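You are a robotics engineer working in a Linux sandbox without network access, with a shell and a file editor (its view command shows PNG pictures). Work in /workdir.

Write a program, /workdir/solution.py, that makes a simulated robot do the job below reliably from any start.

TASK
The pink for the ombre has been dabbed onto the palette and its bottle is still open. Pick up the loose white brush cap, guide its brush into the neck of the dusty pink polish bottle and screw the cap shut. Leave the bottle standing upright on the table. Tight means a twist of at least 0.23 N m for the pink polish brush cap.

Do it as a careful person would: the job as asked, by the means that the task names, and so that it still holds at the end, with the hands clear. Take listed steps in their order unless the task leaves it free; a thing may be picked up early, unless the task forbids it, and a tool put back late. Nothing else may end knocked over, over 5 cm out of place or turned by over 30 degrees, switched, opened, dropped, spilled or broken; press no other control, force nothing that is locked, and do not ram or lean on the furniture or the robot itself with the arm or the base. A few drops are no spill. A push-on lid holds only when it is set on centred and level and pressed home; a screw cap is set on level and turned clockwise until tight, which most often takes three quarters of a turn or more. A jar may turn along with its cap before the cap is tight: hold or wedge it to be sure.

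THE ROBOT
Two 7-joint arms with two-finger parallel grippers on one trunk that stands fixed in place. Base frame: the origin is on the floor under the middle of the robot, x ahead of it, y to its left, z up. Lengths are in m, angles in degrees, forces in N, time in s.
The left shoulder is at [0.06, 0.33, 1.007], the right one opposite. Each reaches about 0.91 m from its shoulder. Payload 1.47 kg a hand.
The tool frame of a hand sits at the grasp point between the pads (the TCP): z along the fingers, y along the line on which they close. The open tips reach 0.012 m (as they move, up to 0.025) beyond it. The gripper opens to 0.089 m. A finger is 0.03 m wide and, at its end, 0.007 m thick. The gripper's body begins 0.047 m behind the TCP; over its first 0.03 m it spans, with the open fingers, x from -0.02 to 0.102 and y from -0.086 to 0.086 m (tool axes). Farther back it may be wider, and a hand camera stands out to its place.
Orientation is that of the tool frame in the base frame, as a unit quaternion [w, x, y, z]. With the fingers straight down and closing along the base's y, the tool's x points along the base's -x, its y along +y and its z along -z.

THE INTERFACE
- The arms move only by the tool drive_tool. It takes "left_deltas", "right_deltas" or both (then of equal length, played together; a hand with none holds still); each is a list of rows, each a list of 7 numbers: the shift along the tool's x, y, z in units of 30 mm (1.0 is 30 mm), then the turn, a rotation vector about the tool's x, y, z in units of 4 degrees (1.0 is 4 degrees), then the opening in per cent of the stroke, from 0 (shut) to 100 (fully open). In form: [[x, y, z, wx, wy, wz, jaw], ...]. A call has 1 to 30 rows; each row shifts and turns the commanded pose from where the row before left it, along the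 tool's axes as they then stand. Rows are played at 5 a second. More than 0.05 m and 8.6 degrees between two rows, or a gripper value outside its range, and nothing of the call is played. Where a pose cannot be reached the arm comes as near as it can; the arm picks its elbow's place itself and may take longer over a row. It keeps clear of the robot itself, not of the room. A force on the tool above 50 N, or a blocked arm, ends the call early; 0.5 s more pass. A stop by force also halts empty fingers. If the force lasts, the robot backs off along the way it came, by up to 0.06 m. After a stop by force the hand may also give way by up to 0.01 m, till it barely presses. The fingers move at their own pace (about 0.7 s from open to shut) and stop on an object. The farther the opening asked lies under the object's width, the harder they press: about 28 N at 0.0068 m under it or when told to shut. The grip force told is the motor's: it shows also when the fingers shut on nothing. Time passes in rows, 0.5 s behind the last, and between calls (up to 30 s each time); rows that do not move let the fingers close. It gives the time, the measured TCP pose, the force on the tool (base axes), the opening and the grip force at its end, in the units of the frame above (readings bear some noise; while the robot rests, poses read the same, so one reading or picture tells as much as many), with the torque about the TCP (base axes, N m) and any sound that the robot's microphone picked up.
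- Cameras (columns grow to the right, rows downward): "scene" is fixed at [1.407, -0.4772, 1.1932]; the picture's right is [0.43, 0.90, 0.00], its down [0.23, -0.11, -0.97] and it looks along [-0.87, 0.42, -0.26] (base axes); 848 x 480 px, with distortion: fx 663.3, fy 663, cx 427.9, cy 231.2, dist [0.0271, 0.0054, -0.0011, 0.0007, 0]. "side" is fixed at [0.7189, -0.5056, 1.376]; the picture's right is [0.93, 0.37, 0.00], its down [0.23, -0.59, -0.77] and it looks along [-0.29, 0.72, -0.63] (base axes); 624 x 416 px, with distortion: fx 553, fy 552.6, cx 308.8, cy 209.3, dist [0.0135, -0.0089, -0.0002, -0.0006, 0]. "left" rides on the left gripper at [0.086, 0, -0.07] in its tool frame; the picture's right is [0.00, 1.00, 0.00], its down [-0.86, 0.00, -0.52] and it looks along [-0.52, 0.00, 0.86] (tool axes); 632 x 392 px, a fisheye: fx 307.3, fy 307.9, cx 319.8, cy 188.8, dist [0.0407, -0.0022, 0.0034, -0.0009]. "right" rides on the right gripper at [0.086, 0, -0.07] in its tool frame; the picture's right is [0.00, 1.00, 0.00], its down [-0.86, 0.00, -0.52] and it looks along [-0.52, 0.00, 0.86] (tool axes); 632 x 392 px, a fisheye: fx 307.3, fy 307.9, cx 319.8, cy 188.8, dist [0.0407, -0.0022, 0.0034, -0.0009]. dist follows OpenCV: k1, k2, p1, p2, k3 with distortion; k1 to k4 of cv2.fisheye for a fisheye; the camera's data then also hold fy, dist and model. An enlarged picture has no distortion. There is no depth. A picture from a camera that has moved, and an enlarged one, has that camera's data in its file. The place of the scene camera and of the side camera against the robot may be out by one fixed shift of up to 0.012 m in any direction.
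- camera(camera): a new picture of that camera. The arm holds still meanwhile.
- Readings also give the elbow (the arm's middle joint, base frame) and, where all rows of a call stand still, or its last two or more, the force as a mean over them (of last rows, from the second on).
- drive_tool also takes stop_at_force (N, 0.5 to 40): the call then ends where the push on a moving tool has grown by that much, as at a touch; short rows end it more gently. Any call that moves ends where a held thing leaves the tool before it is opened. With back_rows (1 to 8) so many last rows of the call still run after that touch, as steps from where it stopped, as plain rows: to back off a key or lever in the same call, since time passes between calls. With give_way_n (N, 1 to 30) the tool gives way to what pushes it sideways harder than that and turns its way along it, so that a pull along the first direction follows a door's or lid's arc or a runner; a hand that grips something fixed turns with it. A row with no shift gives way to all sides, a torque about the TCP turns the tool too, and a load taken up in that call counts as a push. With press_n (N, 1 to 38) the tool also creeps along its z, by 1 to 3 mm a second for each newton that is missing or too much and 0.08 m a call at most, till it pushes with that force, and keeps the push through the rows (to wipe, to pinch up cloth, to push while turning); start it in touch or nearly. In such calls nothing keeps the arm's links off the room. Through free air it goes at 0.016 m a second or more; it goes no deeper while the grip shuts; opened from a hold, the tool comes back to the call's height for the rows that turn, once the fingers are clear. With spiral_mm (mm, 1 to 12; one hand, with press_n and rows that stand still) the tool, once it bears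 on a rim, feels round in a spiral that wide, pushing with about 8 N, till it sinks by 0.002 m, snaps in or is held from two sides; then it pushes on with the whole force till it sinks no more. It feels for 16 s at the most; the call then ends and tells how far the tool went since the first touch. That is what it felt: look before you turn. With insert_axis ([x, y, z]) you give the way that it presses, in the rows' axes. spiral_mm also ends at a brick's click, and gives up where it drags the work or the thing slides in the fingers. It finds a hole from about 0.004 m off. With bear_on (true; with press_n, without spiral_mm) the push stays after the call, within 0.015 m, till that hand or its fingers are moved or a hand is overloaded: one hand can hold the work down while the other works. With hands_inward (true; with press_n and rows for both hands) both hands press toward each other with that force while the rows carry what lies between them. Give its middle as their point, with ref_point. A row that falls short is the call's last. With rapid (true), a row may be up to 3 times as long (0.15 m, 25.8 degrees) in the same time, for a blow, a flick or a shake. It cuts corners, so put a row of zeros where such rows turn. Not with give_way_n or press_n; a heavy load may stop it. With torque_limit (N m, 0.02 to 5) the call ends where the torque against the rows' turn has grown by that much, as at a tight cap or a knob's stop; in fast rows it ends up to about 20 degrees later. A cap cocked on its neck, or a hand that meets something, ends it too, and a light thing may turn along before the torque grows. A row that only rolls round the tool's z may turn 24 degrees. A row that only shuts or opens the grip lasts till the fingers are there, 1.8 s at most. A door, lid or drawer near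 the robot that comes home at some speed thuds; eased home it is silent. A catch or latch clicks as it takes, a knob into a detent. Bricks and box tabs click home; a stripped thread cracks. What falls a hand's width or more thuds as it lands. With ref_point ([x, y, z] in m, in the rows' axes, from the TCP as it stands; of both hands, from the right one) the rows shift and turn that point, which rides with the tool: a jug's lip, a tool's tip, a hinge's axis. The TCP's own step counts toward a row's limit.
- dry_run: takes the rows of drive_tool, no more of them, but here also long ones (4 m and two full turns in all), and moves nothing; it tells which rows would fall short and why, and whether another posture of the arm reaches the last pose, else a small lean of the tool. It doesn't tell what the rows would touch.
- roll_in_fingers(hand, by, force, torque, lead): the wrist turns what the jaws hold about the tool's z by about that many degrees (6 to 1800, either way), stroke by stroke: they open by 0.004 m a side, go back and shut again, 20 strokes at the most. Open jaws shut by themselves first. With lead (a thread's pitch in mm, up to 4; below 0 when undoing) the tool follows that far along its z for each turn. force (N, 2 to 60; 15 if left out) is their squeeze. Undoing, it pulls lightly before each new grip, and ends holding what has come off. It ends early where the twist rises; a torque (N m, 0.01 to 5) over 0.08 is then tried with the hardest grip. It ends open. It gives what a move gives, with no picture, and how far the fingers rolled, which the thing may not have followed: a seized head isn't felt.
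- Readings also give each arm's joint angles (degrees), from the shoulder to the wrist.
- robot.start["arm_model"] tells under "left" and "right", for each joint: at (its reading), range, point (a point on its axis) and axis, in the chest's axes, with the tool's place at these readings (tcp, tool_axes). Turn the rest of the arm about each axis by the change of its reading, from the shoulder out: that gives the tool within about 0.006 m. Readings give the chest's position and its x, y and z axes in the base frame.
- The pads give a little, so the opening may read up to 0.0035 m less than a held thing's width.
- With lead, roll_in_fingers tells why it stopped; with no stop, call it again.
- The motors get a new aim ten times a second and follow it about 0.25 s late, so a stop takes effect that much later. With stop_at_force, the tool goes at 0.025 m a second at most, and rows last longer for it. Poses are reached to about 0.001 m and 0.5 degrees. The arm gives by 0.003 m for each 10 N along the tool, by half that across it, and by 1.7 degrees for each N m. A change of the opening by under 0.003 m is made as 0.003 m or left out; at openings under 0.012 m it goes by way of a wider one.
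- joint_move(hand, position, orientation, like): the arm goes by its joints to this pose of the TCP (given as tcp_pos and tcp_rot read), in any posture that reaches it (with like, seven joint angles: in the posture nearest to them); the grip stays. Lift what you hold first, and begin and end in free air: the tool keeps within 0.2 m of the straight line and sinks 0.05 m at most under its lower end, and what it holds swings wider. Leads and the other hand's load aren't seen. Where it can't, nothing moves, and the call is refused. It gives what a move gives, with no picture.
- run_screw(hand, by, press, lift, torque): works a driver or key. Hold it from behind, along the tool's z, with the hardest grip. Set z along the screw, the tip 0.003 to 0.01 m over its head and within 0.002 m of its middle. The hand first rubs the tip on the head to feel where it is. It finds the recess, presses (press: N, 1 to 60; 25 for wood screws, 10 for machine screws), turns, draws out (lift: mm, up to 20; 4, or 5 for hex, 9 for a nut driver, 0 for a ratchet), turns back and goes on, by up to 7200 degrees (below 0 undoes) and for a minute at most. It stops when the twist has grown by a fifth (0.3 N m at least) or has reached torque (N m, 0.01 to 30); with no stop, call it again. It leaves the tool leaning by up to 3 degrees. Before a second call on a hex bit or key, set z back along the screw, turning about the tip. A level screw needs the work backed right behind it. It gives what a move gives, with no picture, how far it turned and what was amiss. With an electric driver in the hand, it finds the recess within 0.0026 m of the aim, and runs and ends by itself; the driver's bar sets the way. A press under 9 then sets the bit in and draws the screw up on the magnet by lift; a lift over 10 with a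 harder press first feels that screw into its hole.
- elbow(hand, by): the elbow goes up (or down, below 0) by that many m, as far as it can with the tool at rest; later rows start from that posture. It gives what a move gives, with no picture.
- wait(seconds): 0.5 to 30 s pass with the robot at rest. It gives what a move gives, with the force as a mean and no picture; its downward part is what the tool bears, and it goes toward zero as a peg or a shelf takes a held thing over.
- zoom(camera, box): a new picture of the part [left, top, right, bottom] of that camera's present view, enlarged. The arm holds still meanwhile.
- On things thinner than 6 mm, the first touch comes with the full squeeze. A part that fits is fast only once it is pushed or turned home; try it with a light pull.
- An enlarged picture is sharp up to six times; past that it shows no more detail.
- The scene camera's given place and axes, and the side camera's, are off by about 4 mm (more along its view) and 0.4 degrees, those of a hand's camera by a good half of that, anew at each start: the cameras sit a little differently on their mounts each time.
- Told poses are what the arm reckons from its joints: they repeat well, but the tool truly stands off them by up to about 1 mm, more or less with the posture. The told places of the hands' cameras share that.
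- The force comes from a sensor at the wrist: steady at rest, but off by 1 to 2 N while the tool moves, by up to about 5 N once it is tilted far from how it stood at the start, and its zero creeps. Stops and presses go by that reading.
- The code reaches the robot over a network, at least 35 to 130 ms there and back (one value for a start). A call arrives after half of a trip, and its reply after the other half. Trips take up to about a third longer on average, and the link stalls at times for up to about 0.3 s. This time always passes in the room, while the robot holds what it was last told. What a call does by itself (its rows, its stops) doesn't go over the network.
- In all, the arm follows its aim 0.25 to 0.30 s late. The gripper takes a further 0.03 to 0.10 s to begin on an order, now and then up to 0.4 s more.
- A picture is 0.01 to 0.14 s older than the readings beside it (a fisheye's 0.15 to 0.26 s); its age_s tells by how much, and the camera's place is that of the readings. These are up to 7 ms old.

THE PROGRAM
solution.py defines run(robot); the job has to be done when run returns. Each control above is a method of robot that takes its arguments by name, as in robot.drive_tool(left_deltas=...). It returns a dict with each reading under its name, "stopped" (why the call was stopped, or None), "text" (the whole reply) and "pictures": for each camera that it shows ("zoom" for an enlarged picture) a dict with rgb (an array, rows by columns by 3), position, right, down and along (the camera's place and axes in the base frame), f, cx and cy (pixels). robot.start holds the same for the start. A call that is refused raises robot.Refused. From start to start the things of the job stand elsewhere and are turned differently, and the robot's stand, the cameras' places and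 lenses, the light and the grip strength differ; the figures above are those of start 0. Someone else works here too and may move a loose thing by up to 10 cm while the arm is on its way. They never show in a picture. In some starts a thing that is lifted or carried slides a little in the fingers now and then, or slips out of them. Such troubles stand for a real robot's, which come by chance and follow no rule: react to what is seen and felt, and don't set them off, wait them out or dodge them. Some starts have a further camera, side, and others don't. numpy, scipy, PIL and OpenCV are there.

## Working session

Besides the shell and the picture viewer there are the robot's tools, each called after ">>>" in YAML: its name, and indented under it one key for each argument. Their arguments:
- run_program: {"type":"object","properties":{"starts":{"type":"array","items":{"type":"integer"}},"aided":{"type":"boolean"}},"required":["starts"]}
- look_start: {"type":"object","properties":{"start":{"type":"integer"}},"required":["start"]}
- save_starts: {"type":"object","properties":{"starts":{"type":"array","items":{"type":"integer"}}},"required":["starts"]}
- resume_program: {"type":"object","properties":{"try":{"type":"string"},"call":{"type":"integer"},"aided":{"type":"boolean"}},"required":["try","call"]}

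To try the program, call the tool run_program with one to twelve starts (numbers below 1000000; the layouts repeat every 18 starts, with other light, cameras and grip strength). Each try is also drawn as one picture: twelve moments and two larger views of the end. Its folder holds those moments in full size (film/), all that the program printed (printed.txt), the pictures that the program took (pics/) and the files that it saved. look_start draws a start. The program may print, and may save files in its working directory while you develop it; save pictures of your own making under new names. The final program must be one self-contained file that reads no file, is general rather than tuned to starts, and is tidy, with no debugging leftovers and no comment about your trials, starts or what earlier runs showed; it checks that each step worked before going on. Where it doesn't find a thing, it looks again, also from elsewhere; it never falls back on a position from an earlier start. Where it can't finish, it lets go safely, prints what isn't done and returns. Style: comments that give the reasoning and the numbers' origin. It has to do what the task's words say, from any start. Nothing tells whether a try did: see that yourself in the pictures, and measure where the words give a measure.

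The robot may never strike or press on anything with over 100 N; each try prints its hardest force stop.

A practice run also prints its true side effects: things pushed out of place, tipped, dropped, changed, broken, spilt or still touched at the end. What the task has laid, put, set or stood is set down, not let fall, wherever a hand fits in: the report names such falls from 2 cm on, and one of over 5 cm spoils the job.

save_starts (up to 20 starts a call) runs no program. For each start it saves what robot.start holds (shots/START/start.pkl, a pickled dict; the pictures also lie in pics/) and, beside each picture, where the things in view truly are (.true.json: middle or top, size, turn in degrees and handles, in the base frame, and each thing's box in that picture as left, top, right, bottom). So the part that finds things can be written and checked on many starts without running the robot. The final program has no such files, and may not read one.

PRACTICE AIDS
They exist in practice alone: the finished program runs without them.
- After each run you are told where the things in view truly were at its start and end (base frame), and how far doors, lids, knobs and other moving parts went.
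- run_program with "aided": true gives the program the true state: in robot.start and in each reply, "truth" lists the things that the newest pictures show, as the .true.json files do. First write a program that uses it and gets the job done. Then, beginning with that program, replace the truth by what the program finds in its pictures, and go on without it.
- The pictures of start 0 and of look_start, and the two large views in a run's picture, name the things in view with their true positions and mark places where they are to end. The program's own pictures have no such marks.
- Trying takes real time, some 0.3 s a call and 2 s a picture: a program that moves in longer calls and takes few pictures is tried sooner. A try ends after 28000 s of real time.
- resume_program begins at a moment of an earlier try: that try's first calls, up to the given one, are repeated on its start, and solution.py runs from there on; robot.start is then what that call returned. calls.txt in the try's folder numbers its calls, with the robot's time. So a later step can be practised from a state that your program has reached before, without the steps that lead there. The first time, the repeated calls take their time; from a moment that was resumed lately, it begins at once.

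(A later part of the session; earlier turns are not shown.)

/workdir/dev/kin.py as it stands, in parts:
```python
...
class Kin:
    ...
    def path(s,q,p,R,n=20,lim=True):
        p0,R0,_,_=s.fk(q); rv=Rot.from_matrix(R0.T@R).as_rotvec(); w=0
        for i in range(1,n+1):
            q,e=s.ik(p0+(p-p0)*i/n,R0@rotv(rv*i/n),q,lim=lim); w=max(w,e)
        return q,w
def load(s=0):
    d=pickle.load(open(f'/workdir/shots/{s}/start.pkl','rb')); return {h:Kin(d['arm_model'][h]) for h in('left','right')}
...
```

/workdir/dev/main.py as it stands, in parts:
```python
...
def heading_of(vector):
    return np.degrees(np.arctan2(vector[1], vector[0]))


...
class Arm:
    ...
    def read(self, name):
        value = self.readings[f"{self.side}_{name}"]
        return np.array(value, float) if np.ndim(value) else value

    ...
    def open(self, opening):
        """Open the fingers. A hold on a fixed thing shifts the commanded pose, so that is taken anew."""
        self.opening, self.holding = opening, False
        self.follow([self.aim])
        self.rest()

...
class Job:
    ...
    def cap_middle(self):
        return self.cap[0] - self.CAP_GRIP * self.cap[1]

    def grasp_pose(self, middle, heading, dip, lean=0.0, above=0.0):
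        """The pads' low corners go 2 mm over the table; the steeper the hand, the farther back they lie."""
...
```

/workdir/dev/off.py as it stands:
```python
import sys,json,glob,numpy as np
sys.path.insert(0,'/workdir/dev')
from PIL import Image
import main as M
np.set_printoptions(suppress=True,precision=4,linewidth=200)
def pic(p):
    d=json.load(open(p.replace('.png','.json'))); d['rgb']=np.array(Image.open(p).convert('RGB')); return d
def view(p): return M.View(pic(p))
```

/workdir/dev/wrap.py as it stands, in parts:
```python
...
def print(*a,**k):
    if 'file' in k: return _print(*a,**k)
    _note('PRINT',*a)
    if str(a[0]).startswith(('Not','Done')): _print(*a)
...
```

View /tmp/a.png

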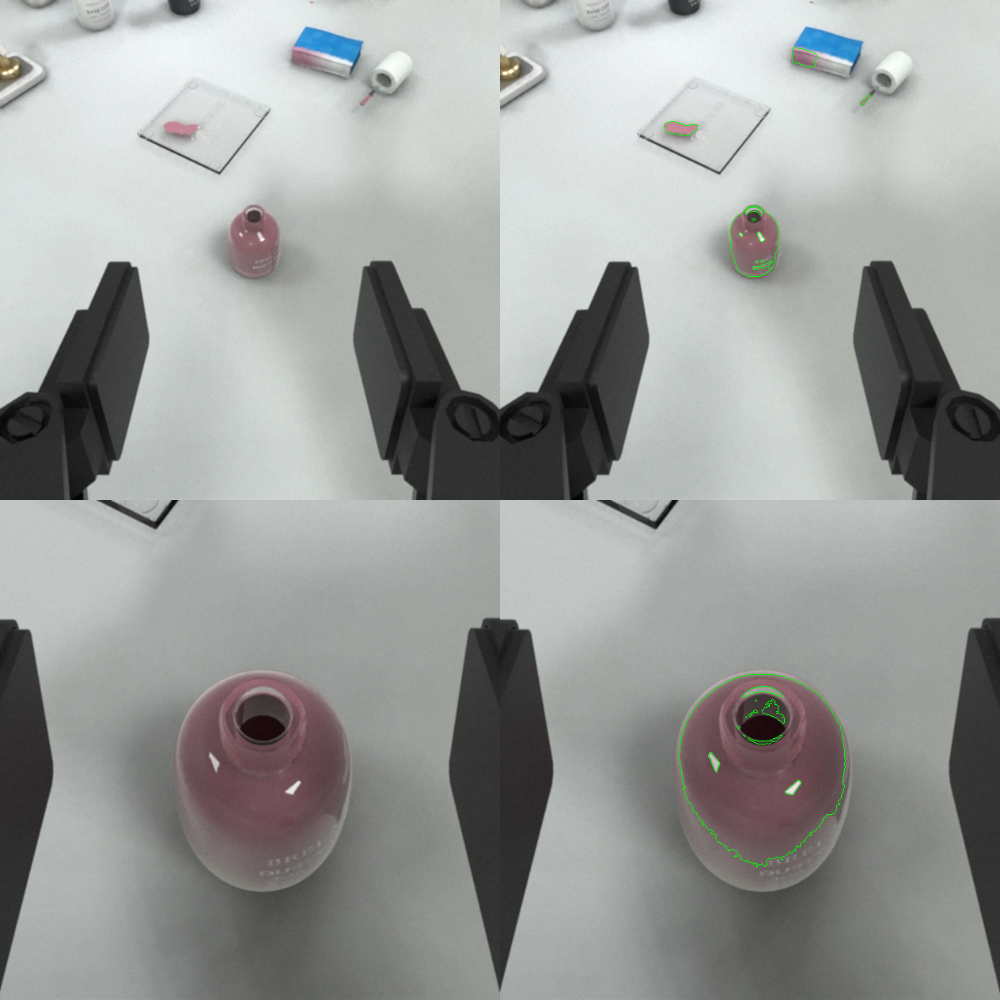

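```bash
cd /workdir; cat > /tmp/s.py <<'E'
import re,glob,numpy as np
for f in sorted(glob.glob('runs/*/dev.log')):
    t=open(f).read()
    m=re.search(r'bottle_in_any -> \[(.*?)\]',t)
    a=re.search(r'> straddle \[(.*?)\]',t)
    b=re.search(r'< straddle True foot \[(.*?)\]',t)
    s=re.search(r'< see_bottle \[(.*?)\]',t)
    if a and b and m and s:
        A,B,M,S=(np.array(x.group(1).split(),float) for x in (a,b,m,s))
        print(f[5:20],np.round((M-B)*1000),np.round((S-B)*1000),np.round((A-B)*1000),B[2])
E
python3 /tmp/s.py | tail -70; head -70 runs/035_start104/dev.log | cut -c1-200
```

```text
015_start0/dev. [ 1.  3. -3.] [ 4. -6. -7.] [1. 0. 0.] 0.7604
015_start13/dev [  2.  -1. -11.] [  6.  -4. -17.] [ 2. -2. -8.] 0.7602
015_start17/dev [-2.  2. -3.] [  5.  -8. -15.] [ 2.  0. -5.] 0.7601
015_start2/dev. [ 1.  4. -6.] [ 3. -4. -7.] [ 0.  1. -1.] 0.7607
018_start0/dev. [ 1.  3. -3.] [ 1. -1. -5.] [-0.  1.  0.] 0.7604
018_start1/dev. [-0.  4. -1.] [ 3. -5. -7.] [ 0. -0.  0.] 0.7596
018_start3/dev. [-5. -2. -5.] [  5.  -5. -13.] [ 2. -2. -9.] 0.7604
018_start4/dev. [-3.  1.  3.] [ 2. -3. -8.] [ 1.  1. -4.] 0.7601
018_start5/dev. [ 2. -5. -4.] [ 2. -6. -7.] [-0. -0. -1.] 0.7601
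018_start6/dev. [-3.  5. -4.] [  5.  -6. -15.] [ 1. -0. -6.] 0.7603
020_start11/dev [-5.  3. -1.] [  3.  -3. -10.] [ 1. -1. -5.] 0.7603
020_start12/dev [ 1. -0. -3.] [ 4. -4. -7.] [ 1. -1. -5.] 0.7603
020_start14/dev [-4.  2. -1.] [  2.  -4. -10.] [ 2. -1. -2.] 0.7607
020_start15/dev [-4.  1. -7.] [ 2. -6. -6.] [ 1. -1. -2.] 0.7608
020_start16/dev [ 1. -1. -2.] [ 2. -3. -6.] [-1.  2. -1.] 0.7607
020_start17/dev [-2.  2. -3.] [  4.  -4. -11.] [ 1.  0. -6.] 0.7605
020_start2/dev. [ 0.  3. -6.] [ 4. -7. -8.] [ 0.  0. -1.] 0.7606
020_start7/dev. [-1. -1. -5.] [  7.  -4. -13.] [  3.  -2. -10.] 0.76
020_start8/dev. [-7.  5. -5.] [ 3. -4. -9.] [2. 0. 1.] 0.7601
020_start9/dev. [-0. -1. -3.] [ 1. -3. -2.] [-0.  2.  3.] 0.7606
021_start20/dev [-0.  1. -4.] [  5.  -5. -12.] [ 2. -0. -4.] 0.7599
021_start25/dev [-1.  1. -1.] [ 2. -2. -4.] [-1.  1.  0.] 0.7601
021_start29/dev [-5.  3. -3.] [ 1. -4. -7.] [ 1. -1. -3.] 0.7599
021_start30/dev [-1.  0. -2.] [ 4. -1. -8.] [ 1.  1. -4.] 0.7605
021_start32/dev [ 3. -5. -3.] [  4.  -4. -10.] [ 2. -0. -3.] 0.7602
021_start38/dev [-3. -3.  3.] [  3.  -4. -10.] [-1. -3. -5.] 0.7599
021_start41/dev [-4.  2. -0.] [ 1. -0. -6.] [ 1.  1. -2.] 0.7606
021_start46/dev [-1. -5. -1.] [ 2. -4. -7.] [ 0.  0. -1.] 0.7604
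021_start49/dev [-2.  1. -6.] [ 4. -2. -9.] [ 0.  1. -1.] 0.7594
021_start55/dev [-9.  1.  0.] [ 3. -4. -7.] [ 0.  1. -0.] 0.7605
033_start55/dev [  2.  23. -31.] [ 1. -1.  0.] [0. 0. 0.] 0.7604
035_start100/de [-4.  6. -3.] [ 3. -5. -9.] [ 1.  0. -4.] 0.7601
035_start101/de [-4.  6. -4.] [ 3. -2. -8.] [-0.  0. -1.] 0.7605
035_start102/de [-9. -1. -2.] [ 3. -1. -8.] [ 1.  0. -3.] 0.7601
035_start103/de [-4.  3. -6.] [  7.  -6. -10.] [ 2. -2. -6.] 0.7599
035_start104/de [ 4. -5. -4.] [  3.  -4. -10.] [ 1. -0. -3.] 0.7587
035_start105/de [ 0.  4. -4.] [ 0. -4. -7.] [-1. -1. -1.] 0.7607
035_start106/de [ 1.  0. -3.] [ 1. -3. -7.] [ 1.  0. -2.] 0.7607
035_start107/de [-5.  0. -3.] [  4.  -5. -12.] [ 1. -1. -4.] 0.7608
035_start108/de [ 1. -1. -0.] [  4.  -6. -12.] [ 2. -0. -3.] 0.7603
035_start109/de [-5.  5. -4.] [  5.  -3. -10.] [ 2. -0. -3.] 0.7601
035_start110/de [-5. -4. -3.] [ 4. -4. -9.] [-1.  0. -2.] 0.7606
> do
bottle_in_any -> [0.6715 0.0407 0.7551]
> take_bottle
> park right
  #1 t=3.8 right n=15 p=[0.56, -0.3199, 0.9693] F=[0.7, 1.0, -0.9] w=0.0363 g=0.0 q=[  27   25  -55  104   62   97 -134]
< park None foot [0.6715 0.0407 0.7551]
  #2 t=8.5 left n=20 p=[0.613, 0.1255, 0.9107] F=[0.3, 0.2, -0.5] w=0.0601 g=0.0 q=[  31   15  -23  126  110   47 -136]
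> see_bottle 0.13
  #3 zoom left 
< see_bottle [0.6708 0.0416 0.7492] foot [0.6715 0.0407 0.7551]
  #4 t=10.0 left n=4 p=[0.6526, 0.0686, 0.8407] F=[0.4, 0.1, -0.2] w=0.0601 g=0.0 q=[  34   32  -21  114  122   49 -140]
> see_bottle 0.045
  #5 zoom left 
< see_bottle [0.6679 0.045  0.7557] foot [0.6708 0.0416 0.7492]
> straddle [0.6679 0.045  0.7557] 0.0
  #6 t=11.0 left n=1 p=[0.6611, 0.0559, 0.8415] F=[0.6, 0.3, -0.7] w=0.0601 g=0.0 q=[  35   34  -20  111  122   47 -139]
  #7 t=15.2 left n=22 p=[0.6611, 0.0559, 0.7811] F=[0.4, 0.1, 0.1] w=0.0601 g=0.0 q=[  33   42  -19  109  128   51 -144] stopped in row 18 (left hand): the force on the tool changed by as much as was 
  #8 t=16.0 left n=1 p=[0.6603, 0.0552, 0.785] F=[0.4, 0.0, -0.7] w=0.0601 g=0.0 q=[  33   42  -19  109  127   51 -144]
> close_on_bottle
> see_bottle 0.04
  #9 zoom left 
< see_bottle [0.6677 0.0448 0.7587] foot [0.6679 0.045  0.7587]
  #10 t=16.9 left n=1 p=[0.6604, 0.0552, 0.7851] F=[0.3, 0.1, -0.3] w=0.0601 g=0.0 q=[  33   42  -19  109  127   51 -144]
  #11 t=18.7 left n=1 p=[0.6604, 0.0552, 0.7852] F=[0.3, 0.0, -0.3] w=0.0332 g=28.1 q=[  33   42  -19  109  127   51 -144]
  #12 t=19.7 left n=2 p=[0.6604, 0.0552, 0.7852] F=[0.4, 0.2, -0.2] w=0.0332 g=27.5 q=[  33   42  -19  109  127   51 -144]
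< close_on_bottle True foot [0.6673 0.0453 0.7587]
< straddle True foot [0.6673 0.0453 0.7587]
< take_bottle None foot [0.6673 0.0453 0.7587]
> close_bottle
> put_cap_on
> hold_bottle
> carry_bottle [0.63   0.04   0.7587]
  #13 t=21.1 left n=4 p=[0.6601, 0.0555, 0.7966] F=[0.6, 0.2, -1.4] w=0.0332 g=27.5 q=[  33   40  -19  110  126   50 -143]
  #14 t=22.6 left n=4 p=[0.6225, 0.0504, 0.797] F=[0.5, 0.4, -0.9] w=0.0332 g=28.0 q=[  34   36  -18  117  128   52 -147]
  #15 t=25.2 left n=11 p=[0.6239, 0.0499, 0.785] F=[0.6, 0.3, -0.3] w=0.0332 g=28.1 q=[  34   38  -18  116  129   52 -148] stopped in row 10 (left hand): the force on the tool changed by as much as wa
  #16 t=26.4 left n=1 p=[0.6226, 0.0503, 0.7852] F=[0.5, 0.0, -0.5] w=0.0601 g=0.0 q=[  34   37  -18  116  129   52 -148]
  #17 t=27.2 left n=1 p=[0.6225, 0.0503, 0.7851] F=[0.6, 0.2, -0.3] w=0.0601 g=0.1 q=[  34   37  -18  116  129   52 -148]
< carry_bottle None foot [0.6291 0.0402 0.7587]
> close_on_bottle
> see_bottle 0.04
  #18 zoom left 
< see_bottle [0.6309 0.0388 0.7587] foot [0.6291 0.0402 0.7587]
  #19 t=28.2 left n=1 p=[0.6248, 0.0489, 0.7851] F=[0.4, 0.3, -0.2] w=0.0601 g=0.0 q=[  34   38  -18  116  128   52 -148]
  #20 t=29.9 left n=1 p=[0.6248, 0.0489, 0.7851] F=[0.4, 0.4, -0.2] w=0.0332 g=27.9 q=[  34   38  -18  116  128   52 -148]
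  #21 t=30.9 left n=2 p=[0.6248, 0.0489, 0.7851] F=[0.4, 0.4, -0.3] w=0.0332 g=27.5 q=[  34   38  -18  116  128   52 -148]
< close_on_bottle True foot [0.6314 0.0388 0.7587]
< hold_bottle None foot [0.6314 0.0388 0.7587]
> take_cap
> search_cap
> park right
  #22 t=31.8 right n=1 p=[0.5597, -0.3203, 0.9699] F=[0.9, 1.1, -0.8] w=0.0363 g=0.1 q=[  27   25  -55  104   62   96 -134]
< park None foot [0.6314 0.0388 0.7587]
  #23 zoom right 
lying_cap_in -> (array([ 0.764 , -0.0823,  0.7705]), array([0.013 , 0.9999, 0.    ]))
< search_cap (array([ 0.764 , -0.0823,  0.7705]), array([0.013 , 0.9999, 0.    ])) foot [0.6314 0.0388 0.7587]
> hanging_grasp
  #23 dry_run 'every row is in reach'
< hanging_grasp Grasp(arm=<<run_path>.Arm object at 0x7f6a378f9450>, heading=np.float64(89.25478270435973), dip=40, lean=0, sense=1) foot [0.6314 0.0388 0.7587]
> hold_bottle
< hold_bottle None foot [0.6314 0.0388 0.7587]
> grab_cap ('right', np.float64(89.25478270435973), 40, 0, 1)
  #24 t=35.0 right n=12 p=[0.7639, -0.1456, 0.8798] F=[1.0, 0.5, -0.8] w=0.0363 g=0.1 q=[  15   65  -36   49   82   88 -110]
  #25 zoom right 
lying_cap_in -> (array([ 0.7627, -0.0822,  0.7705]), array([-0.0097,  1.    , -0.    ]))
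  #26 t=36.3 right n=3 p=[0.7637, -0.1452, 0.8292] F=[0.9, 1.0, -0.7] w=0.0363 g=0.1 q=[  14   70  -33   48   82   86 -113]
  #27 zoom right 
lying_cap_in -> (array([ 0.7623, -0.0826,  0.7705]), array([-0.0083,  1.    ,  0.    ]))
  #28 t=37.3 right n=1 p=[0.7629, -0.1459, 0.8197] F=[0.9, 1.0, -0.9] w=0.0363 g=0.1 q=[  14   70  -33   48   82   85 -114]
  #29 t=39.5 right n=8 p=[0.763, -0.1452, 0.7896] F=[1.3, 0.7, -0.9] w=0.0363 g=0.1 q=[  15   74  -36   46   86   85 -115]
  #30 t=40.5 right n=1 p=[0.7637, -0.1463, 0.7898] F=[1.8, 0.8, 0.5] w=0.0232 g=27.6 q=[  14   74  -36   46   86   85 -115]
```

View /workdir/runs/035_start104/film.png

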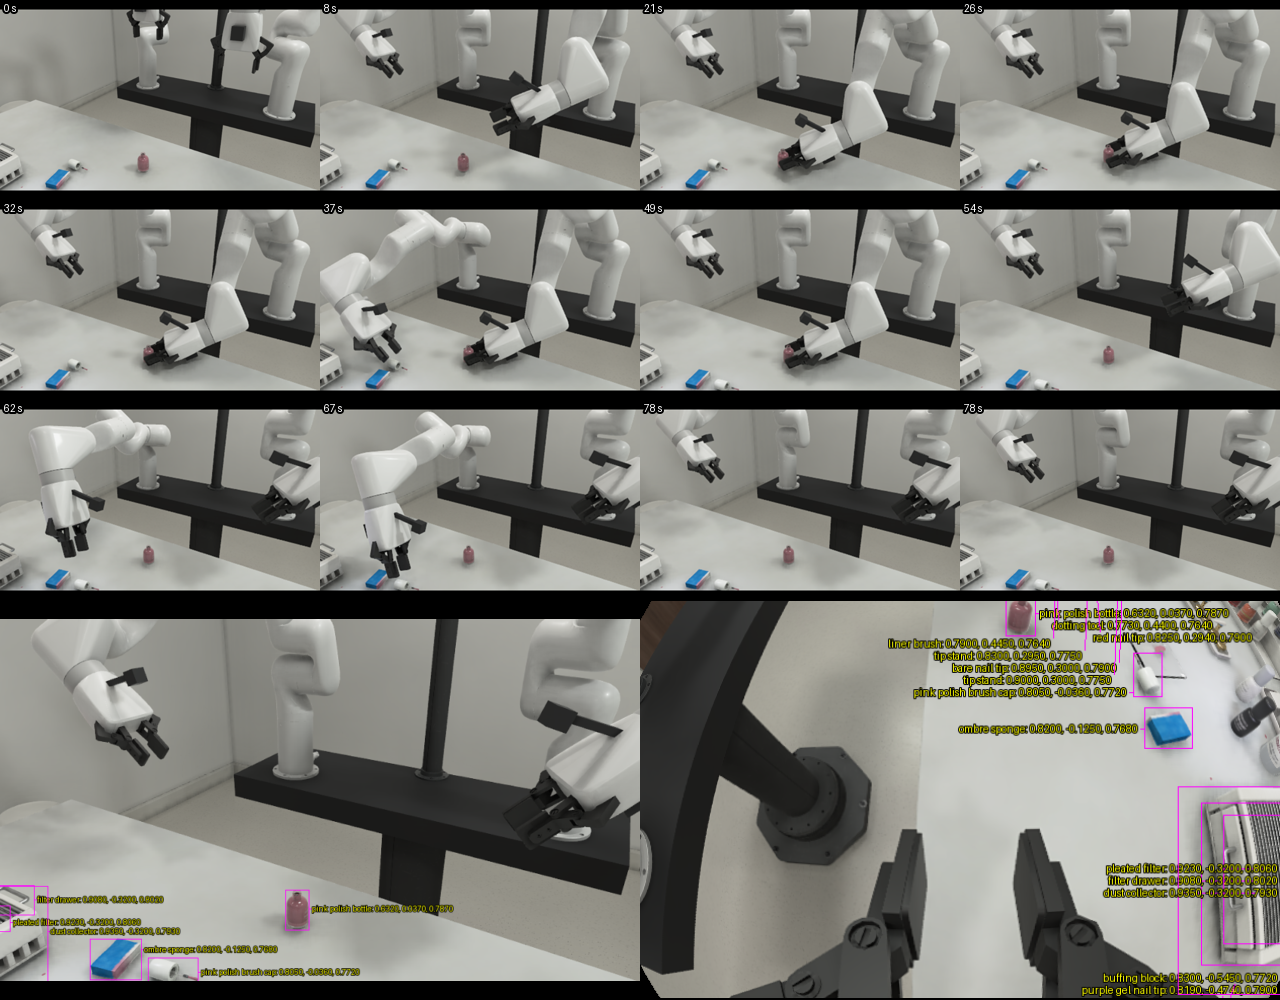

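```bash
cd /workdir; sed -n 68,90p runs/035_start104/dev.log | cut -c1-300; python3 - <<'E'
import pickle,glob
p=sorted(glob.glob('shots/*/start.pkl'))[0]
d=pickle.load(open(p,'rb'))
import pprint; pprint.pprint(d['arm_model'],width=200,compact=True)
E
```

```text
  #28 t=37.3 right n=1 p=[0.7629, -0.1459, 0.8197] F=[0.9, 1.0, -0.9] w=0.0363 g=0.1 q=[  14   70  -33   48   82   85 -114]
  #29 t=39.5 right n=8 p=[0.763, -0.1452, 0.7896] F=[1.3, 0.7, -0.9] w=0.0363 g=0.1 q=[  15   74  -36   46   86   85 -115]
  #30 t=40.5 right n=1 p=[0.7637, -0.1463, 0.7898] F=[1.8, 0.8, 0.5] w=0.0232 g=27.6 q=[  14   74  -36   46   86   85 -115]
  #31 t=41.5 right n=2 p=[0.7636, -0.1462, 0.7898] F=[1.6, 1.0, 0.7] w=0.0232 g=27.7 q=[  14   74  -36   46   86   85 -115]
< grab_cap True foot [0.6314 0.0388 0.7587]
  #32 t=43.3 right n=6 p=[0.7627, -0.1455, 0.8497] F=[1.2, 1.3, -1.0] w=0.0 g=21.0 q=[  15   68  -36   48   84   88 -112] stopped in row 6 (right hand): the held thing left the tool; the commanded pose is now the measured one
< take_cap TROUBLE the right hand lost what it held
< put_cap_on TROUBLE the right hand lost what it held
> recover
  #33 t=44.7 right n=4 p=[0.7624, -0.207, 0.9014] F=[0.9, 1.1, -1.1] w=0.036 g=0.1 q=[   8   65  -36   45   81   94 -111]
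< recover None foot [0.6314 0.0388 0.7587]
> put_cap_on
> hold_bottle
< hold_bottle None foot [0.6314 0.0388 0.7587]
> take_cap
> search_cap
> park right
  #34 t=47.5 right n=10 p=[0.5596, -0.3193, 0.9696] F=[0.8, 1.1, -0.8] w=0.036 g=0.1 q=[  26   24  -53  104   61   96 -134]
< park None foot [0.6314 0.0388 0.7587]
  #35 zoom right 
lying_cap_in -> (array([ 0.804 , -0.0037,  0.7705]), array([-0.1207,  0.9927, -0.    ]))
< search_cap (array([ 0.804 , -0.0037,  0.7705]), array([-0.1207,  0.9927, -0.    ])) foot [0.6314 0.0388 0.7587]
> hanging_grasp
{'left': {'at': [38.49, -17.11, -15.12, 127.28, -4.73, 69.36, -154.34],
          'axis': [[0.0, 0.0, -1.0], [0.6223, 0.7827, 0.0], [0.2303, -0.1831, -0.9557], [0.4057, 0.9108, -0.0767], [-0.8433, 0.4053, 0.3529], [0.4334, 0.9012, 0.0004], [0.0002, -0.0005, 1.0]],
          'point': [[0.06, 0.33, 0.0], [0.06, 0.33, 0.0], [-0.0075, 0.3836, 0.28], [0.039, 0.3642, 0.2949], [0.3551, 0.2193, 0.2463], [0.3551, 0.2193, 0.2463], [0.4236, 0.1864, 0.1493]],
          'range': [[-175.0, 175.0], [-116.0, 118.0], [-175.0, 175.0], [-3.0, 181.0], [-175.0, 175.0], [-95.0, 178.0], [-175.0, 175.0]],
          'slides': [False, False, False, False, False, False, False],
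          'tcp': [0.4236, 0.1865, -0.0005],
          'tool_axes': [[-1.0, 0.0004, 0.0002], [0.0004, 1.0, 0.0005], [-0.0002, 0.0005, -1.0]]},
 'right': {'at': [81.68, -27.15, -49.3, 122.5, -20.75, 76.85, -139.33],
           'axis': [[0.0, 0.0, 1.0], [-0.9895, 0.1448, 0.0], [-0.0661, -0.4515, 0.8898], [-0.5476, 0.7619, 0.346], [0.739, 0.6342, -0.2272], [-0.6511, 0.759, 0.001], [-0.0004, 0.001, -1.0]],
           'point': [[0.06, -0.33, 0.0], [0.06, -0.33, 0.0], [0.0406, -0.4623, 0.2607], [0.0844, -0.4379, 0.2763], [0.368, -0.2309, 0.2691], [0.368, -0.2309, 0.2691], [0.4256, -0.1813, 0.1721]],
           'range': [[-175.0, 175.0], [-116.0, 118.0], [-175.0, 175.0], [-3.0, 181.0], [-175.0, 175.0], [-95.0, 178.0], [-175.0, 175.0]],
           'slides': [False, False, False, False, False, False, False],
           'tcp': [0.4255, -0.1811, 0.0223],
           'tool_axes': [[-1.0, 0.0007, 0.0004], [0.0007, 1.0, 0.001], [-0.0004, 0.001, -1.0]]}}
```

```bash
cd /workdir; cat > /tmp/q.py <<'E'
import re,glob,numpy as np
for f in sorted(glob.glob('runs/035*/dev.log')):
    t=open(f).read()
    for h in ('left','right'):
        q=np.array([x.split() for x in re.findall(h+r' n=.*?q=\[(.*?)\]',t)],float)
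        print(f[5:18],h,q[0],q.min(0),q.max(0))
E
python3 /tmp/q.py; grep -n "TROUBLE\|recover\|lying_cap_in -> (" runs/035_start101/dev.log | cut -c1-200
```

```text
035_start100/ left [  46.   -8.  -29.  151.  104.   45. -143.] [  40.  -23.  -32.  134.   85.   43. -157.] [  50.   28.  -22.  158.  130.   60. -132.]
035_start100/ right [  31.   28.  -61.  103.   64.   99. -135.] [  22.   12.  -92.   86.   64.   37. -138.] [115.  57. -44. 137. 101. 100.  73.]
035_start101/ left [  50.   18.  -55.  131.  113.   55. -134.] [  38.   -5.  -58.  112.   62.   46. -143.] [  53.   48.  -33.  141.  134.   64. -114.]
035_start101/ right [ 104.  -32. -112.  108.   21.   69. -108.] [  91.  -86. -139.   61.  -59.   10. -119.] [175.   2. -83. 121.  37.  79. 130.]
035_start102/ left [ 94. -63. -94. 142.  25. -13. -94.] [  76.  -84. -111.  121.    7.  -22. -100.] [137. -58. -87. 149.  25.  -3. -80.]
035_start102/ right [  -3.   17.  -19.  105.   51.   87. -128.] [  -3.   17.  -26.   56.   51.   33. -128.] [ 44.  57.  -8. 105.  76.  87.  83.]
035_start103/ left [ 115.  -62. -102.  122.   27.   -8.  -94.] [  98.  -83. -113.   99.   11.  -23.  -98.] [138. -57. -96. 133.  27.  -3. -82.]
035_start103/ right [  -3.   17.  -18.  105.   51.   86. -128.] [  -3.   17.  -25.   58.   51.   34. -128.] [ 46.  56.  -6. 105.  77.  86.  82.]
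035_start104/ left [  31.   15.  -23.  126.  110.   47. -136.] [  18.   -3.  -34.  109.   62.   47. -149.] [  35.   42.  -18.  142.  129.   57. -114.]
035_start104/ right [  27.   25.  -55.  104.   62.   97. -134.] [   2.   18.  -55.   21.   41.   67. -134.] [ 27.  80. -20. 107.  86.  97. -95.]
035_start105/ left [  67.    0.  -51.  144.  107.   46. -141.] [  63.  -22.  -53.  129.   87.   35. -148.] [  69.   38.  -41.  152.  134.   66. -133.]
035_start105/ right [  99.  -42. -102.  109.    9.   66.  -99.] [  99.  -71. -142.   77.   -2.    4.  -99.] [ 161.  -14. -102.  132.   58.   66.   92.]
035_start106/ left [  56.   17.  -39.  127.  111.   51. -134.] [  52.    2.  -41.  109.   99.   48. -142.] [  56.   45.  -30.  136.  130.   58. -132.]
035_start106/ right [ 101.  -38. -106.  108.   15.   67. -104.] [ 101.  -79. -144.   52.   -2.    6. -104.] [ 161.  -27. -106.  121.   34.   68.  108.]
035_start107/ left [  48.   -2.  -37.  145.  106.   46. -141.] [  44.  -19.  -41.  129.   89.   41. -152.] [  52.   34.  -31.  152.  131.   61. -134.]
035_start107/ right [ 100.  -42. -103.  108.   10.   66. -100.] [ 100.  -72. -140.   74.   -3.    5. -100.] [ 167.  -27. -103.  122.   31.   66.  113.]
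035_start108/ left [  37.   -7.  -34.  149.  104.   44. -142.] [  30.  -24.  -37.  134.   84.   41. -156.] [  40.   30.  -28.  157.  130.   61. -132.]
035_start108/ right [  33.   31.  -65.  103.   66.  102. -136.] [  22.   30.  -65.   64.   66.   49. -136.] [ 77.  64. -43. 105.  94. 102.  78.]
035_start109/ left [  28.   13.  -21.  128.  110.   47. -136.] [  25.    1.  -24.  108.   99.   46. -149.] [  32.   42.  -16.  136.  128.   52. -132.]
035_start109/ right [  31.   28.  -61.  103.   64.  100. -135.] [  20.   28.  -61.   56.   64.   50. -135.] [ 68.  63. -41. 103.  93. 100.  80.]
035_start110/ left [  45.   43.  -44.   97.  116.   56. -117.] [  37.   30.  -44.   69.  108.   49. -142.] [  51.   69.  -34.  118.  132.   60. -112.]
035_start110/ right [ 97. -50. -97. 109.   0.  65. -93.] [  97.  -70. -138.   57.  -13.   10.  -95.] [175. -41. -97. 109.  20.  75. 131.]
035_start111/ left [  27.   15.  -22.  125.  110.   47. -135.] [  21.   15.  -22.  103.  110.   43. -148.] [  31.   44.  -12.  125.  127.   53. -135.]
035_start111/ right [ 103.  -35. -109.  108.   18.   68. -105.] [ 103.  -35. -109.  108.   18.   68. -105.] [ 103.  -35. -109.  108.   18.   68. -105.]
54:lying_cap_in -> (array([ 0.7145, -0.1325,  0.7723]), array([ 0.0234,  0.9997, -0.    ]))
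64:lying_cap_in -> (array([ 0.713 , -0.133 ,  0.7723]), array([-0.0007,  1.    ,  0.    ]))
67:lying_cap_in -> (array([ 0.7125, -0.1324,  0.7723]), array([-0.0036,  1.    ,  0.    ]))
77:< roll_hand TROUBLE the right hand lost what it held
78:< take_cap TROUBLE the right hand lost what it held
79:< put_cap_on TROUBLE the right hand lost what it held
80:> recover
82:< recover None foot [0.6314 0.0387 0.7605]
97:lying_cap_in -> (array([ 0.6884, -0.0944,  0.7723]), array([ 0.9339, -0.3576,  0.    ]))
118:lying_cap_in -> (array([ 0.6839, -0.0971,  0.7723]), array([ 0.9268, -0.3754,  0.    ]))
121:lying_cap_in -> (array([ 0.6841, -0.0977,  0.7723]), array([ 0.9281, -0.3722,  0.    ]))
174:lying_cap_in -> (array([ 0.6475, -0.0586,  0.7724]), array([-0.0009,  1.    , -0.    ]))
177:lying_cap_in -> (array([ 0.648 , -0.0596,  0.7724]), array([0.0057, 1.    , 0.    ]))
186:< roll_hand TROUBLE the right hand lost what it held
187:< take_cap TROUBLE the right hand lost what it held
188:< put_cap_on TROUBLE the right hand lost what it held
189:> recover
191:< recover None foot [0.6311 0.0396 0.7606]
208:lying_cap_in -> (array([ 0.4533, -0.0448,  0.7724]), array([-0.519 ,  0.8548,  0.    ]))
218:lying_cap_in -> (array([ 0.4546, -0.0454,  0.7724]), array([-0.5307,  0.8476, -0.    ]))
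221:lying_cap_in -> (array([ 0.4535, -0.0454,  0.7724]), array([-0.5378,  0.8431,  0.    ]))
```

```bash
cd /workdir; cat > /tmp/g.py <<'E'
import sys; sys.path.insert(0,'/workdir/dev')
from off import *
class J(M.Job):
    def __init__(s): s.table=0.7587
j=J()
for tip,way,hs in (([0.804,-0.0037,0.7705],[-0.1207,0.9927,0],[0.09]),([0.8019,-0.0041,0.7705],[-0.1682,0.9858,0],[0.04]),([0.8025,-0.0034,0.7705],[-0.1653,0.9862,0],[0.03,0])):
    j.cap=np.array(tip),np.array(way)
    for h in hs: print(h,j.grasp_pose(j.cap_middle(),M.heading_of(j.cap[1]),70,-14,h)[0])
E
python3 /tmp/g.py; tail -25 runs/035_start104/calls.txt | cut -c1-200; sed -n 1,60p dev/kin.py; cat dev/place.py
```

```text
0.09 [ 0.8051 -0.0622  0.8843]
0.04 [ 0.8058 -0.0624  0.8343]
0.03 [ 0.8063 -0.0617  0.8243]
0 [ 0.8063 -0.0617  0.7943]
61 57.8 s dry_run
62 57.8 s dry_run
63 57.9 s dry_run
64 58.0 s dry_run
65 58.0 s dry_run
66 58.1 s dry_run
67 58.2 s dry_run
68 58.3 s dry_run
69 58.4 s dry_run
70 58.4 s dry_run
71 62.1 s drive_tool
72 62.9 s drive_tool
73 63.0 s zoom
74 64.4 s drive_tool
75 65.2 s drive_tool
76 65.3 s zoom
77 66.3 s drive_tool
78 67.2 s drive_tool
79 69.4 s drive_tool
80 70.2 s drive_tool
81 71.0 s drive_tool
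82 72.9 s drive_tool
83 73.7 s drive_tool
84 77.4 s drive_tool
85 78.2 s drive_tool
import sys; sys.path.insert(0,'/workdir/dev')
from base import *
import pickle
class Kin:
    def __init__(s,m,chest=np.array([0,0,1.007])):
        s.q0=np.radians(m['at']); s.lim=np.radians(m['range']); s.P=np.array(m['point'])+chest; s.A=np.array([unit(a) for a in m['axis']])
        s.p=np.array(m['tcp'])+chest; s.R=Rot.from_matrix(np.array(m['tool_axes']).T).as_matrix()
    def fk(s,q):
        R=np.eye(3);t=np.zeros(3);Ps=[];As=[]
        for i in range(7):
            Ps.append(R@s.P[i]+t);As.append(R@s.A[i])
            Ri=rotv(s.A[i]*(q[i]-s.q0[i])); t=R@(s.P[i]-Ri@s.P[i])+t; R=R@Ri
        return R@s.p+t,R@s.R,np.array(Ps),np.array(As)
    def ik(s,p,R,q,it=60,lim=True):
        q=q.copy()
        for _ in range(it):
            p0,R0,Ps,As=s.fk(q)
            e=np.r_[p-p0,0.25*Rot.from_matrix(R@R0.T).as_rotvec()]
            if np.linalg.norm(e)<2e-4: break
            J=np.vstack([np.cross(As,p0-Ps).T,0.25*As.T])
            dq=J.T@np.linalg.solve(J@J.T+1e-4*np.eye(6),e)
            dq*=min(1,0.2/np.abs(dq).max()); q=q+dq
            if lim: q=np.clip(q,s.lim[:,0],s.lim[:,1])
        return q,np.linalg.norm(e)
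    def path(s,q,p,R,n=20,lim=True):
        p0,R0,_,_=s.fk(q); rv=Rot.from_matrix(R0.T@R).as_rotvec(); w=0
        for i in range(1,n+1):
            q,e=s.ik(p0+(p-p0)*i/n,R0@rotv(rv*i/n),q,lim=lim); w=max(w,e)
        return q,w
def load(s=0):
    d=pickle.load(open(f'/workdir/shots/{s}/start.pkl','rb')); return {h:Kin(d['arm_model'][h]) for h in('left','right')}
if __name__=='__main__':
    np.set_printoptions(suppress=True,linewidth=200)
    K=load(0); r=K['right']; l=K['left']
    for cap in [(0.71,-0.165),(0.76,-0.165),(0.66,-0.215),(0.71,-0.115)]:
        q,e=r.path(r.q0,np.array([*cap,0.775]),frame(90,45,True),lim=False); print('pick',cap,np.degrees(q).round(),round(e,4),r.fk(q)[2][3].round(2))
    q,e=r.path(q,np.array([0.58,-0.1,0.9]),frame(90,45,True),lim=False)
    for sgn in (1,-1):
        q1,e=r.path(q,np.array([0.58,-0.05,0.9]),frame(90,45,True)@rotv([0,0,sgn*np.pi/2]),lim=False)
        q1,e=r.path(q1,np.array([0.58,0,0.85]),frame(90,45,False),lim=False); print('roll',sgn,np.degrees(q1).round(),e)
        for az in (130,110,90,70,50,30,10):
            q1,e=r.path(q1,np.array([0.58,0,0.825]),frame(az,45,False),lim=False); print('   az',az,np.degrees(q1).round(),round(e,4),r.fk(q1)[2][3].round(2))
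    for sgn in (1,-1):
      q=l.q0
      q,e=l.path(q,np.array([0.5,0.15,0.9]),frame(-90,60,True)@rotv([0,0,sgn*1.]),lim=False)
      for az in (-110,-90,-70,-50,-30):
        q,e=l.path(q,np.array([0.58,0,0.785]),frame(az,25,True),lim=False); print('left az',az,np.degrees(q).round(),round(e,4),l.fk(q)[2][3].round(2))

def place(job,target,heading):
    """dev: put the lying cap at a target"""
    target=np.array([*target,job.table])
    job.leave_bottle(); job.park(job.left); job.park(job.right)
    job.cap=job.cap or job.search_cap()
    m=job.cap_middle()
    for dip,arm,sense in product((90,70,55),(job.right,job.left),(1,-1)):
        s0=wrapped(heading_of(sense*job.cap[1])-arm.bearing(m)); s1=wrapped(heading+(0 if sense==1 else 180)-arm.bearing(target))
        h0,h1=arm.bearing(m)+s0,arm.bearing(target)+s1
        poses=[job.grasp_pose(m+p*(target-m),h0+p*(h1-h0),dip,above=0.09) for p in (0,0.33,0.66,1)]
        if max(abs(s0),abs(s1))<=150 and arm.reaches(*poses, job.grasp_pose(target,h1,dip)):
            if job.grab_cap(Grasp(arm,h0,dip,0,sense)):
                for p in poses: arm.go(*p,step=0.02,turn=6)
                job.set_down(arm); job.park(arm)
                job.cap=None; job.cap_hint=None
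                return True
    return False

def trial(job,targets):
    for target,heading in targets:
        _note('=========== PLACE',target,heading)
        ok=place(job,target,heading)
        job.hold_bottle()
        t0=job.readings['t']; _note('=========== TAKE')
        job.cap=None; job.cap_hint=None
        for k in range(3):
            try:
                job.take_cap(); res='taken'; break
            except Slipped as e:
                _print('slip'); job.recover(); res='slips'
            except Trouble as e:
                res='TROUBLE '+str(e); break
        _print(target,heading,'placed' if ok else 'NOT placed',res,round(job.readings['t']-t0),job.foot)
        if res!='taken': return
        try: job.lay_cap_back()
        except Slipped: _print('slip2'); job.recover()
```

```bash
cd /workdir; cat runs/*/dev.log | grep -o "stopped in row.*" | sed 's/row [0-9]*//' | cut -c1-140 | sort | uniq -c | sort -rn | head; cat runs/*/dev.log | grep "^  #.* n=" | sed 's/.*q=\[[^]]*\]//' | grep -v "stopped in row" | sed 's/[-0-9.]\+/N/g' | cut -c1-160 | sort | uniq -c | sort -rn | head; sed -n 182,240p runs/035_start101/dev.log | cut -c1-190
```

```text
    139 stopped in  (left hand): the force on the tool changed by as much as was asked; the commanded pose now lies on the row's line, as far along 
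     73 stopped in  (right hand): the force on the tool changed by as much as was asked; the commanded pose now lies on the row's line, as far along
     35 stopped in  (right hand): it sank and bears again, or is held from two sides; the commanded pose is now the measured one
     14 stopped in  (right hand): the held thing left the tool; the commanded pose is now the measured one
      4 stopped in  (right hand): the held thing left the tool; the commanded pose is now the measured one)
   8713 
      9  the right tool went since the first touch: [N, N, N]
< grab_cap True foot [0.6311 0.0396 0.7606]
  #82 t=125.9 right n=6 p=[0.6475, -0.1224, 0.8504] F=[-3.4, -0.4, 1.8] w=0.0232 g=23.4 q=[ 130  -82 -100   98  -38   48  -65]
> roll_hand
  #83 t=129.1 right n=13 p=[0.6451, -0.1107, 0.8605] F=[-2.6, -0.6, 2.1] w=0.0 g=19.1 q=[ 137  -61 -113   99  -14   42   14] stopped in row 13 (right hand): the held thing left the tool; the
< roll_hand TROUBLE the right hand lost what it held
< take_cap TROUBLE the right hand lost what it held
< put_cap_on TROUBLE the right hand lost what it held
> recover
  #84 t=130.6 right n=4 p=[0.6444, -0.1669, 0.9178] F=[-2.8, -0.8, 2.1] w=0.0359 g=0.0 q=[ 128  -58 -107   98  -12   52   13]
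< recover None foot [0.6311 0.0396 0.7606]
> put_cap_on
> hold_bottle
< hold_bottle None foot [0.6311 0.0396 0.7606]
> take_cap
> search_cap
> park right
  #85 t=132.8 right n=8 p=[0.5599, -0.3194, 0.9701] F=[-0.3, 0.1, 0.1] w=0.0359 g=0.0 q=[ 91 -22 -84 120 -26  55  10]
  #86 t=136.1 right n=13 p=[0.5601, -0.3191, 0.9692] F=[-3.2, -0.6, 2.0] w=0.0359 g=0.1 q=[ 97 -76 -84 108 -28  71 -72]
< park None foot [0.6311 0.0396 0.7606]
  #87 zoom right 
lying_cap_in -> None
  #88 zoom right 
lying_cap_in -> None
  #89 zoom right 
lying_cap_in -> None
  #90 zoom right 
lying_cap_in -> (array([ 0.4533, -0.0448,  0.7724]), array([-0.519 ,  0.8548,  0.    ]))
< search_cap (array([ 0.4533, -0.0448,  0.7724]), array([-0.519 ,  0.8548,  0.    ])) foot [0.6311 0.0396 0.7606]
> hanging_grasp
  #90 dry_run 'every row is in reach'
< hanging_grasp Grasp(arm=<<run_path>.Arm object at 0x7f01b5520190>, heading=np.float64(121.26290171109868), dip=40, lean=0, sense=1) foot [0.6311 0.0396 0.7606]
> hold_bottle
< hold_bottle None foot [0.6311 0.0396 0.7606]
> grab_cap ('right', np.float64(121.26290171109868), 40, 0, 1)
  #91 t=139.5 right n=11 p=[0.4862, -0.0988, 0.8795] F=[-2.7, 0.0, 3.4] w=0.0359 g=0.1 q=[124 -81 -93 111 -33  68 -79]
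  #92 zoom right 
lying_cap_in -> (array([ 0.4546, -0.0454,  0.7724]), array([-0.5307,  0.8476, -0.    ]))
  #93 t=140.9 right n=3 p=[0.4879, -0.0985, 0.8291] F=[-3.4, -0.5, 2.7] w=0.0359 g=0.0 q=[126 -83 -98 110 -36  66 -82]
  #94 zoom right 
lying_cap_in -> (array([ 0.4535, -0.0454,  0.7724]), array([-0.5378,  0.8431,  0.    ]))
  #95 t=141.9 right n=1 p=[0.487, -0.0975, 0.8202] F=[-2.7, -0.7, 3.1] w=0.0359 g=0.1 q=[126 -84 -99 110 -36  66 -83]
  #96 t=144.1 right n=8 p=[0.487, -0.0983, 0.7898] F=[-2.7, -0.5, 3.2] w=0.0359 g=0.1 q=[ 127  -86 -102  110  -38   64  -85]
  #97 t=145.4 right n=1 p=[0.487, -0.0983, 0.7899] F=[-2.6, -0.8, 3.6] w=0.0232 g=24.0 q=[ 127  -86 -102  110  -38   64  -85]
  #98 t=146.4 right n=2 p=[0.487, -0.0984, 0.7899] F=[-2.7, -0.5, 3.6] w=0.0232 g=23.9 q=[ 127  -86 -102  110  -38   64  -85]
< grab_cap True foot [0.6311 0.0396 0.7606]
  #99 t=148.3 right n=6 p=[0.4873, -0.0981, 0.8497] F=[-3.0, -0.2, 2.8] w=0.0232 g=23.4 q=[125 -82 -96 110 -34  68 -82]
> roll_hand
  #100 t=152.3 right n=17 p=[0.6451, -0.1099, 0.8602] F=[-3.2, -0.7, 1.9] w=0.0232 g=23.6 q=[ 138  -59 -115   99   -9   41   11]
  #101 t=155.6 right n=13 p=[0.6452, -0.1097, 0.8611] F=[-2.9, -0.7, 2.0] w=0.0232 g=24.1 q=[ 152  -44 -132   98   13   43   89]
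< roll_hand None foot [0.6311 0.0396 0.7606]
< take_cap None foot [0.6311 0.0396 0.7606]
> find_mouth
  #102 zoom left 
mouth_in -> [0.6306 0.0406 0.8156]
< find_mouth [0.6306 0.0406 0.8156] foot [0.6311 0.0396 0.7606]
> insert_brush [0.6306 0.0406 0.8156]
> aim_brush [0.6306 0.0406 0.8156]
  #103 t=158.0 right n=5 p=[0.6393, 0.0071, 0.8985] F=[-2.9, -0.4, 1.4] w=0.0232 g=23.7 q=[ 166  -41 -134   96   14   34  105]
> look_at_brush
```

```bash
cd /workdir; cat > /tmp/sl.py <<'E'
import re,glob,numpy as np
np.set_printoptions(suppress=True,precision=3)
for f in sorted(glob.glob('runs/*/dev.log')):
    L=open(f).read().split('\n')
    for i,l in enumerate(L):
        if 'held thing left' in l:
            t=float(re.search(r't=([\d.]+)',l).group(1)); p=np.array(eval(re.search(r'p=(\[.*?\])',l).group(1)))
            ctx=[x for x in L[:i] if x.startswith('> ')][-1]
            nxt=[x for x in L[i:] if x.startswith('< search_cap (')]
            if nxt:
                a=re.findall(r'\[(.*?)\]',nxt[0]); tip=np.array(eval('['+a[0]+']')); way=np.array(eval('['+a[1]+']')); c=tip-0.05*way
                print(f[5:18],ctx[:25],p,'->',c[:2],'d',(c-p)[:2],round(np.linalg.norm((c-p)[:2]),3),way[:2])
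            else: print(f[5:18],ctx[:25],p)
E
python3 /tmp/sl.py
```

```text
010_start17/d > aim_brush [ 0.551 -0.052  0.887]Traceback (most recent call last):
  File "/tmp/sl.py", line 7, in <module>
    t=float(re.search(r't=([\d.]+)',l).group(1)); p=np.array(eval(re.search(r'p=(\[.*?\])',l).group(1)))
            ^^^^^^^^^^^^^^^^^^^^^^^^^^^^^^^^
AttributeError: 'NoneType' object has no attribute 'group'
```

```bash
cd /workdir; sed -i "s/if 'held thing left' in l:/if 'held thing left' in l and l.startswith('  #'):/" /tmp/sl.py; python3 /tmp/sl.py
```

```text
010_start17/d > aim_brush [ 0.551 -0.052  0.887]
011_start2/de > hang_brush [ 0.58  -0.143  0.887]
015_start2/de > aim_brush [0.6263 0.039 [ 0.628 -0.037  0.88 ] -> [ 0.638 -0.007] d [0.01 0.03] 0.032 [-0.137 -0.991]
021_start25/d > roll_hand [ 0.62  -0.108  0.86 ] -> [ 0.707 -0.043] d [0.088 0.065] 0.109 [0.91  0.415]
021_start25/d > roll_hand [ 0.619 -0.109  0.86 ] -> [ 0.529 -0.084] d [-0.089  0.025] 0.093 [ 0.277 -0.961]
021_start30/d > roll_hand [ 0.671 -0.157  0.855] -> [ 0.684 -0.082] d [0.013 0.075] 0.076 [0.112 0.994]
021_start38/d > roll_hand [ 0.653 -0.215  0.851] -> [ 0.669 -0.176] d [0.016 0.039] 0.042 [0.027 1.   ]
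027_start29/d > roll_hand [ 0.62  -0.108  0.861]
028_start29/d > roll_hand [ 0.619 -0.108  0.86 ]
030_start29/d > roll_hand [ 0.645 -0.107  0.859] -> [ 0.597 -0.017] d [-0.049  0.091] 0.103 [ 0.411 -0.911]
030_start29/d > grab_cap ('right', np.f [ 0.646 -0.107  0.876]
035_start101/ > roll_hand [ 0.645 -0.112  0.86 ] -> [ 0.642 -0.077] d [-0.003  0.036] 0.036 [ 0.934 -0.358]
035_start101/ > roll_hand [ 0.645 -0.111  0.861] -> [ 0.479 -0.088] d [-0.166  0.023] 0.167 [-0.519  0.855]
035_start104/ > grab_cap ('right', np.f [ 0.763 -0.145  0.85 ] -> [ 0.81  -0.053] d [0.047 0.092] 0.104 [-0.121  0.993]
```

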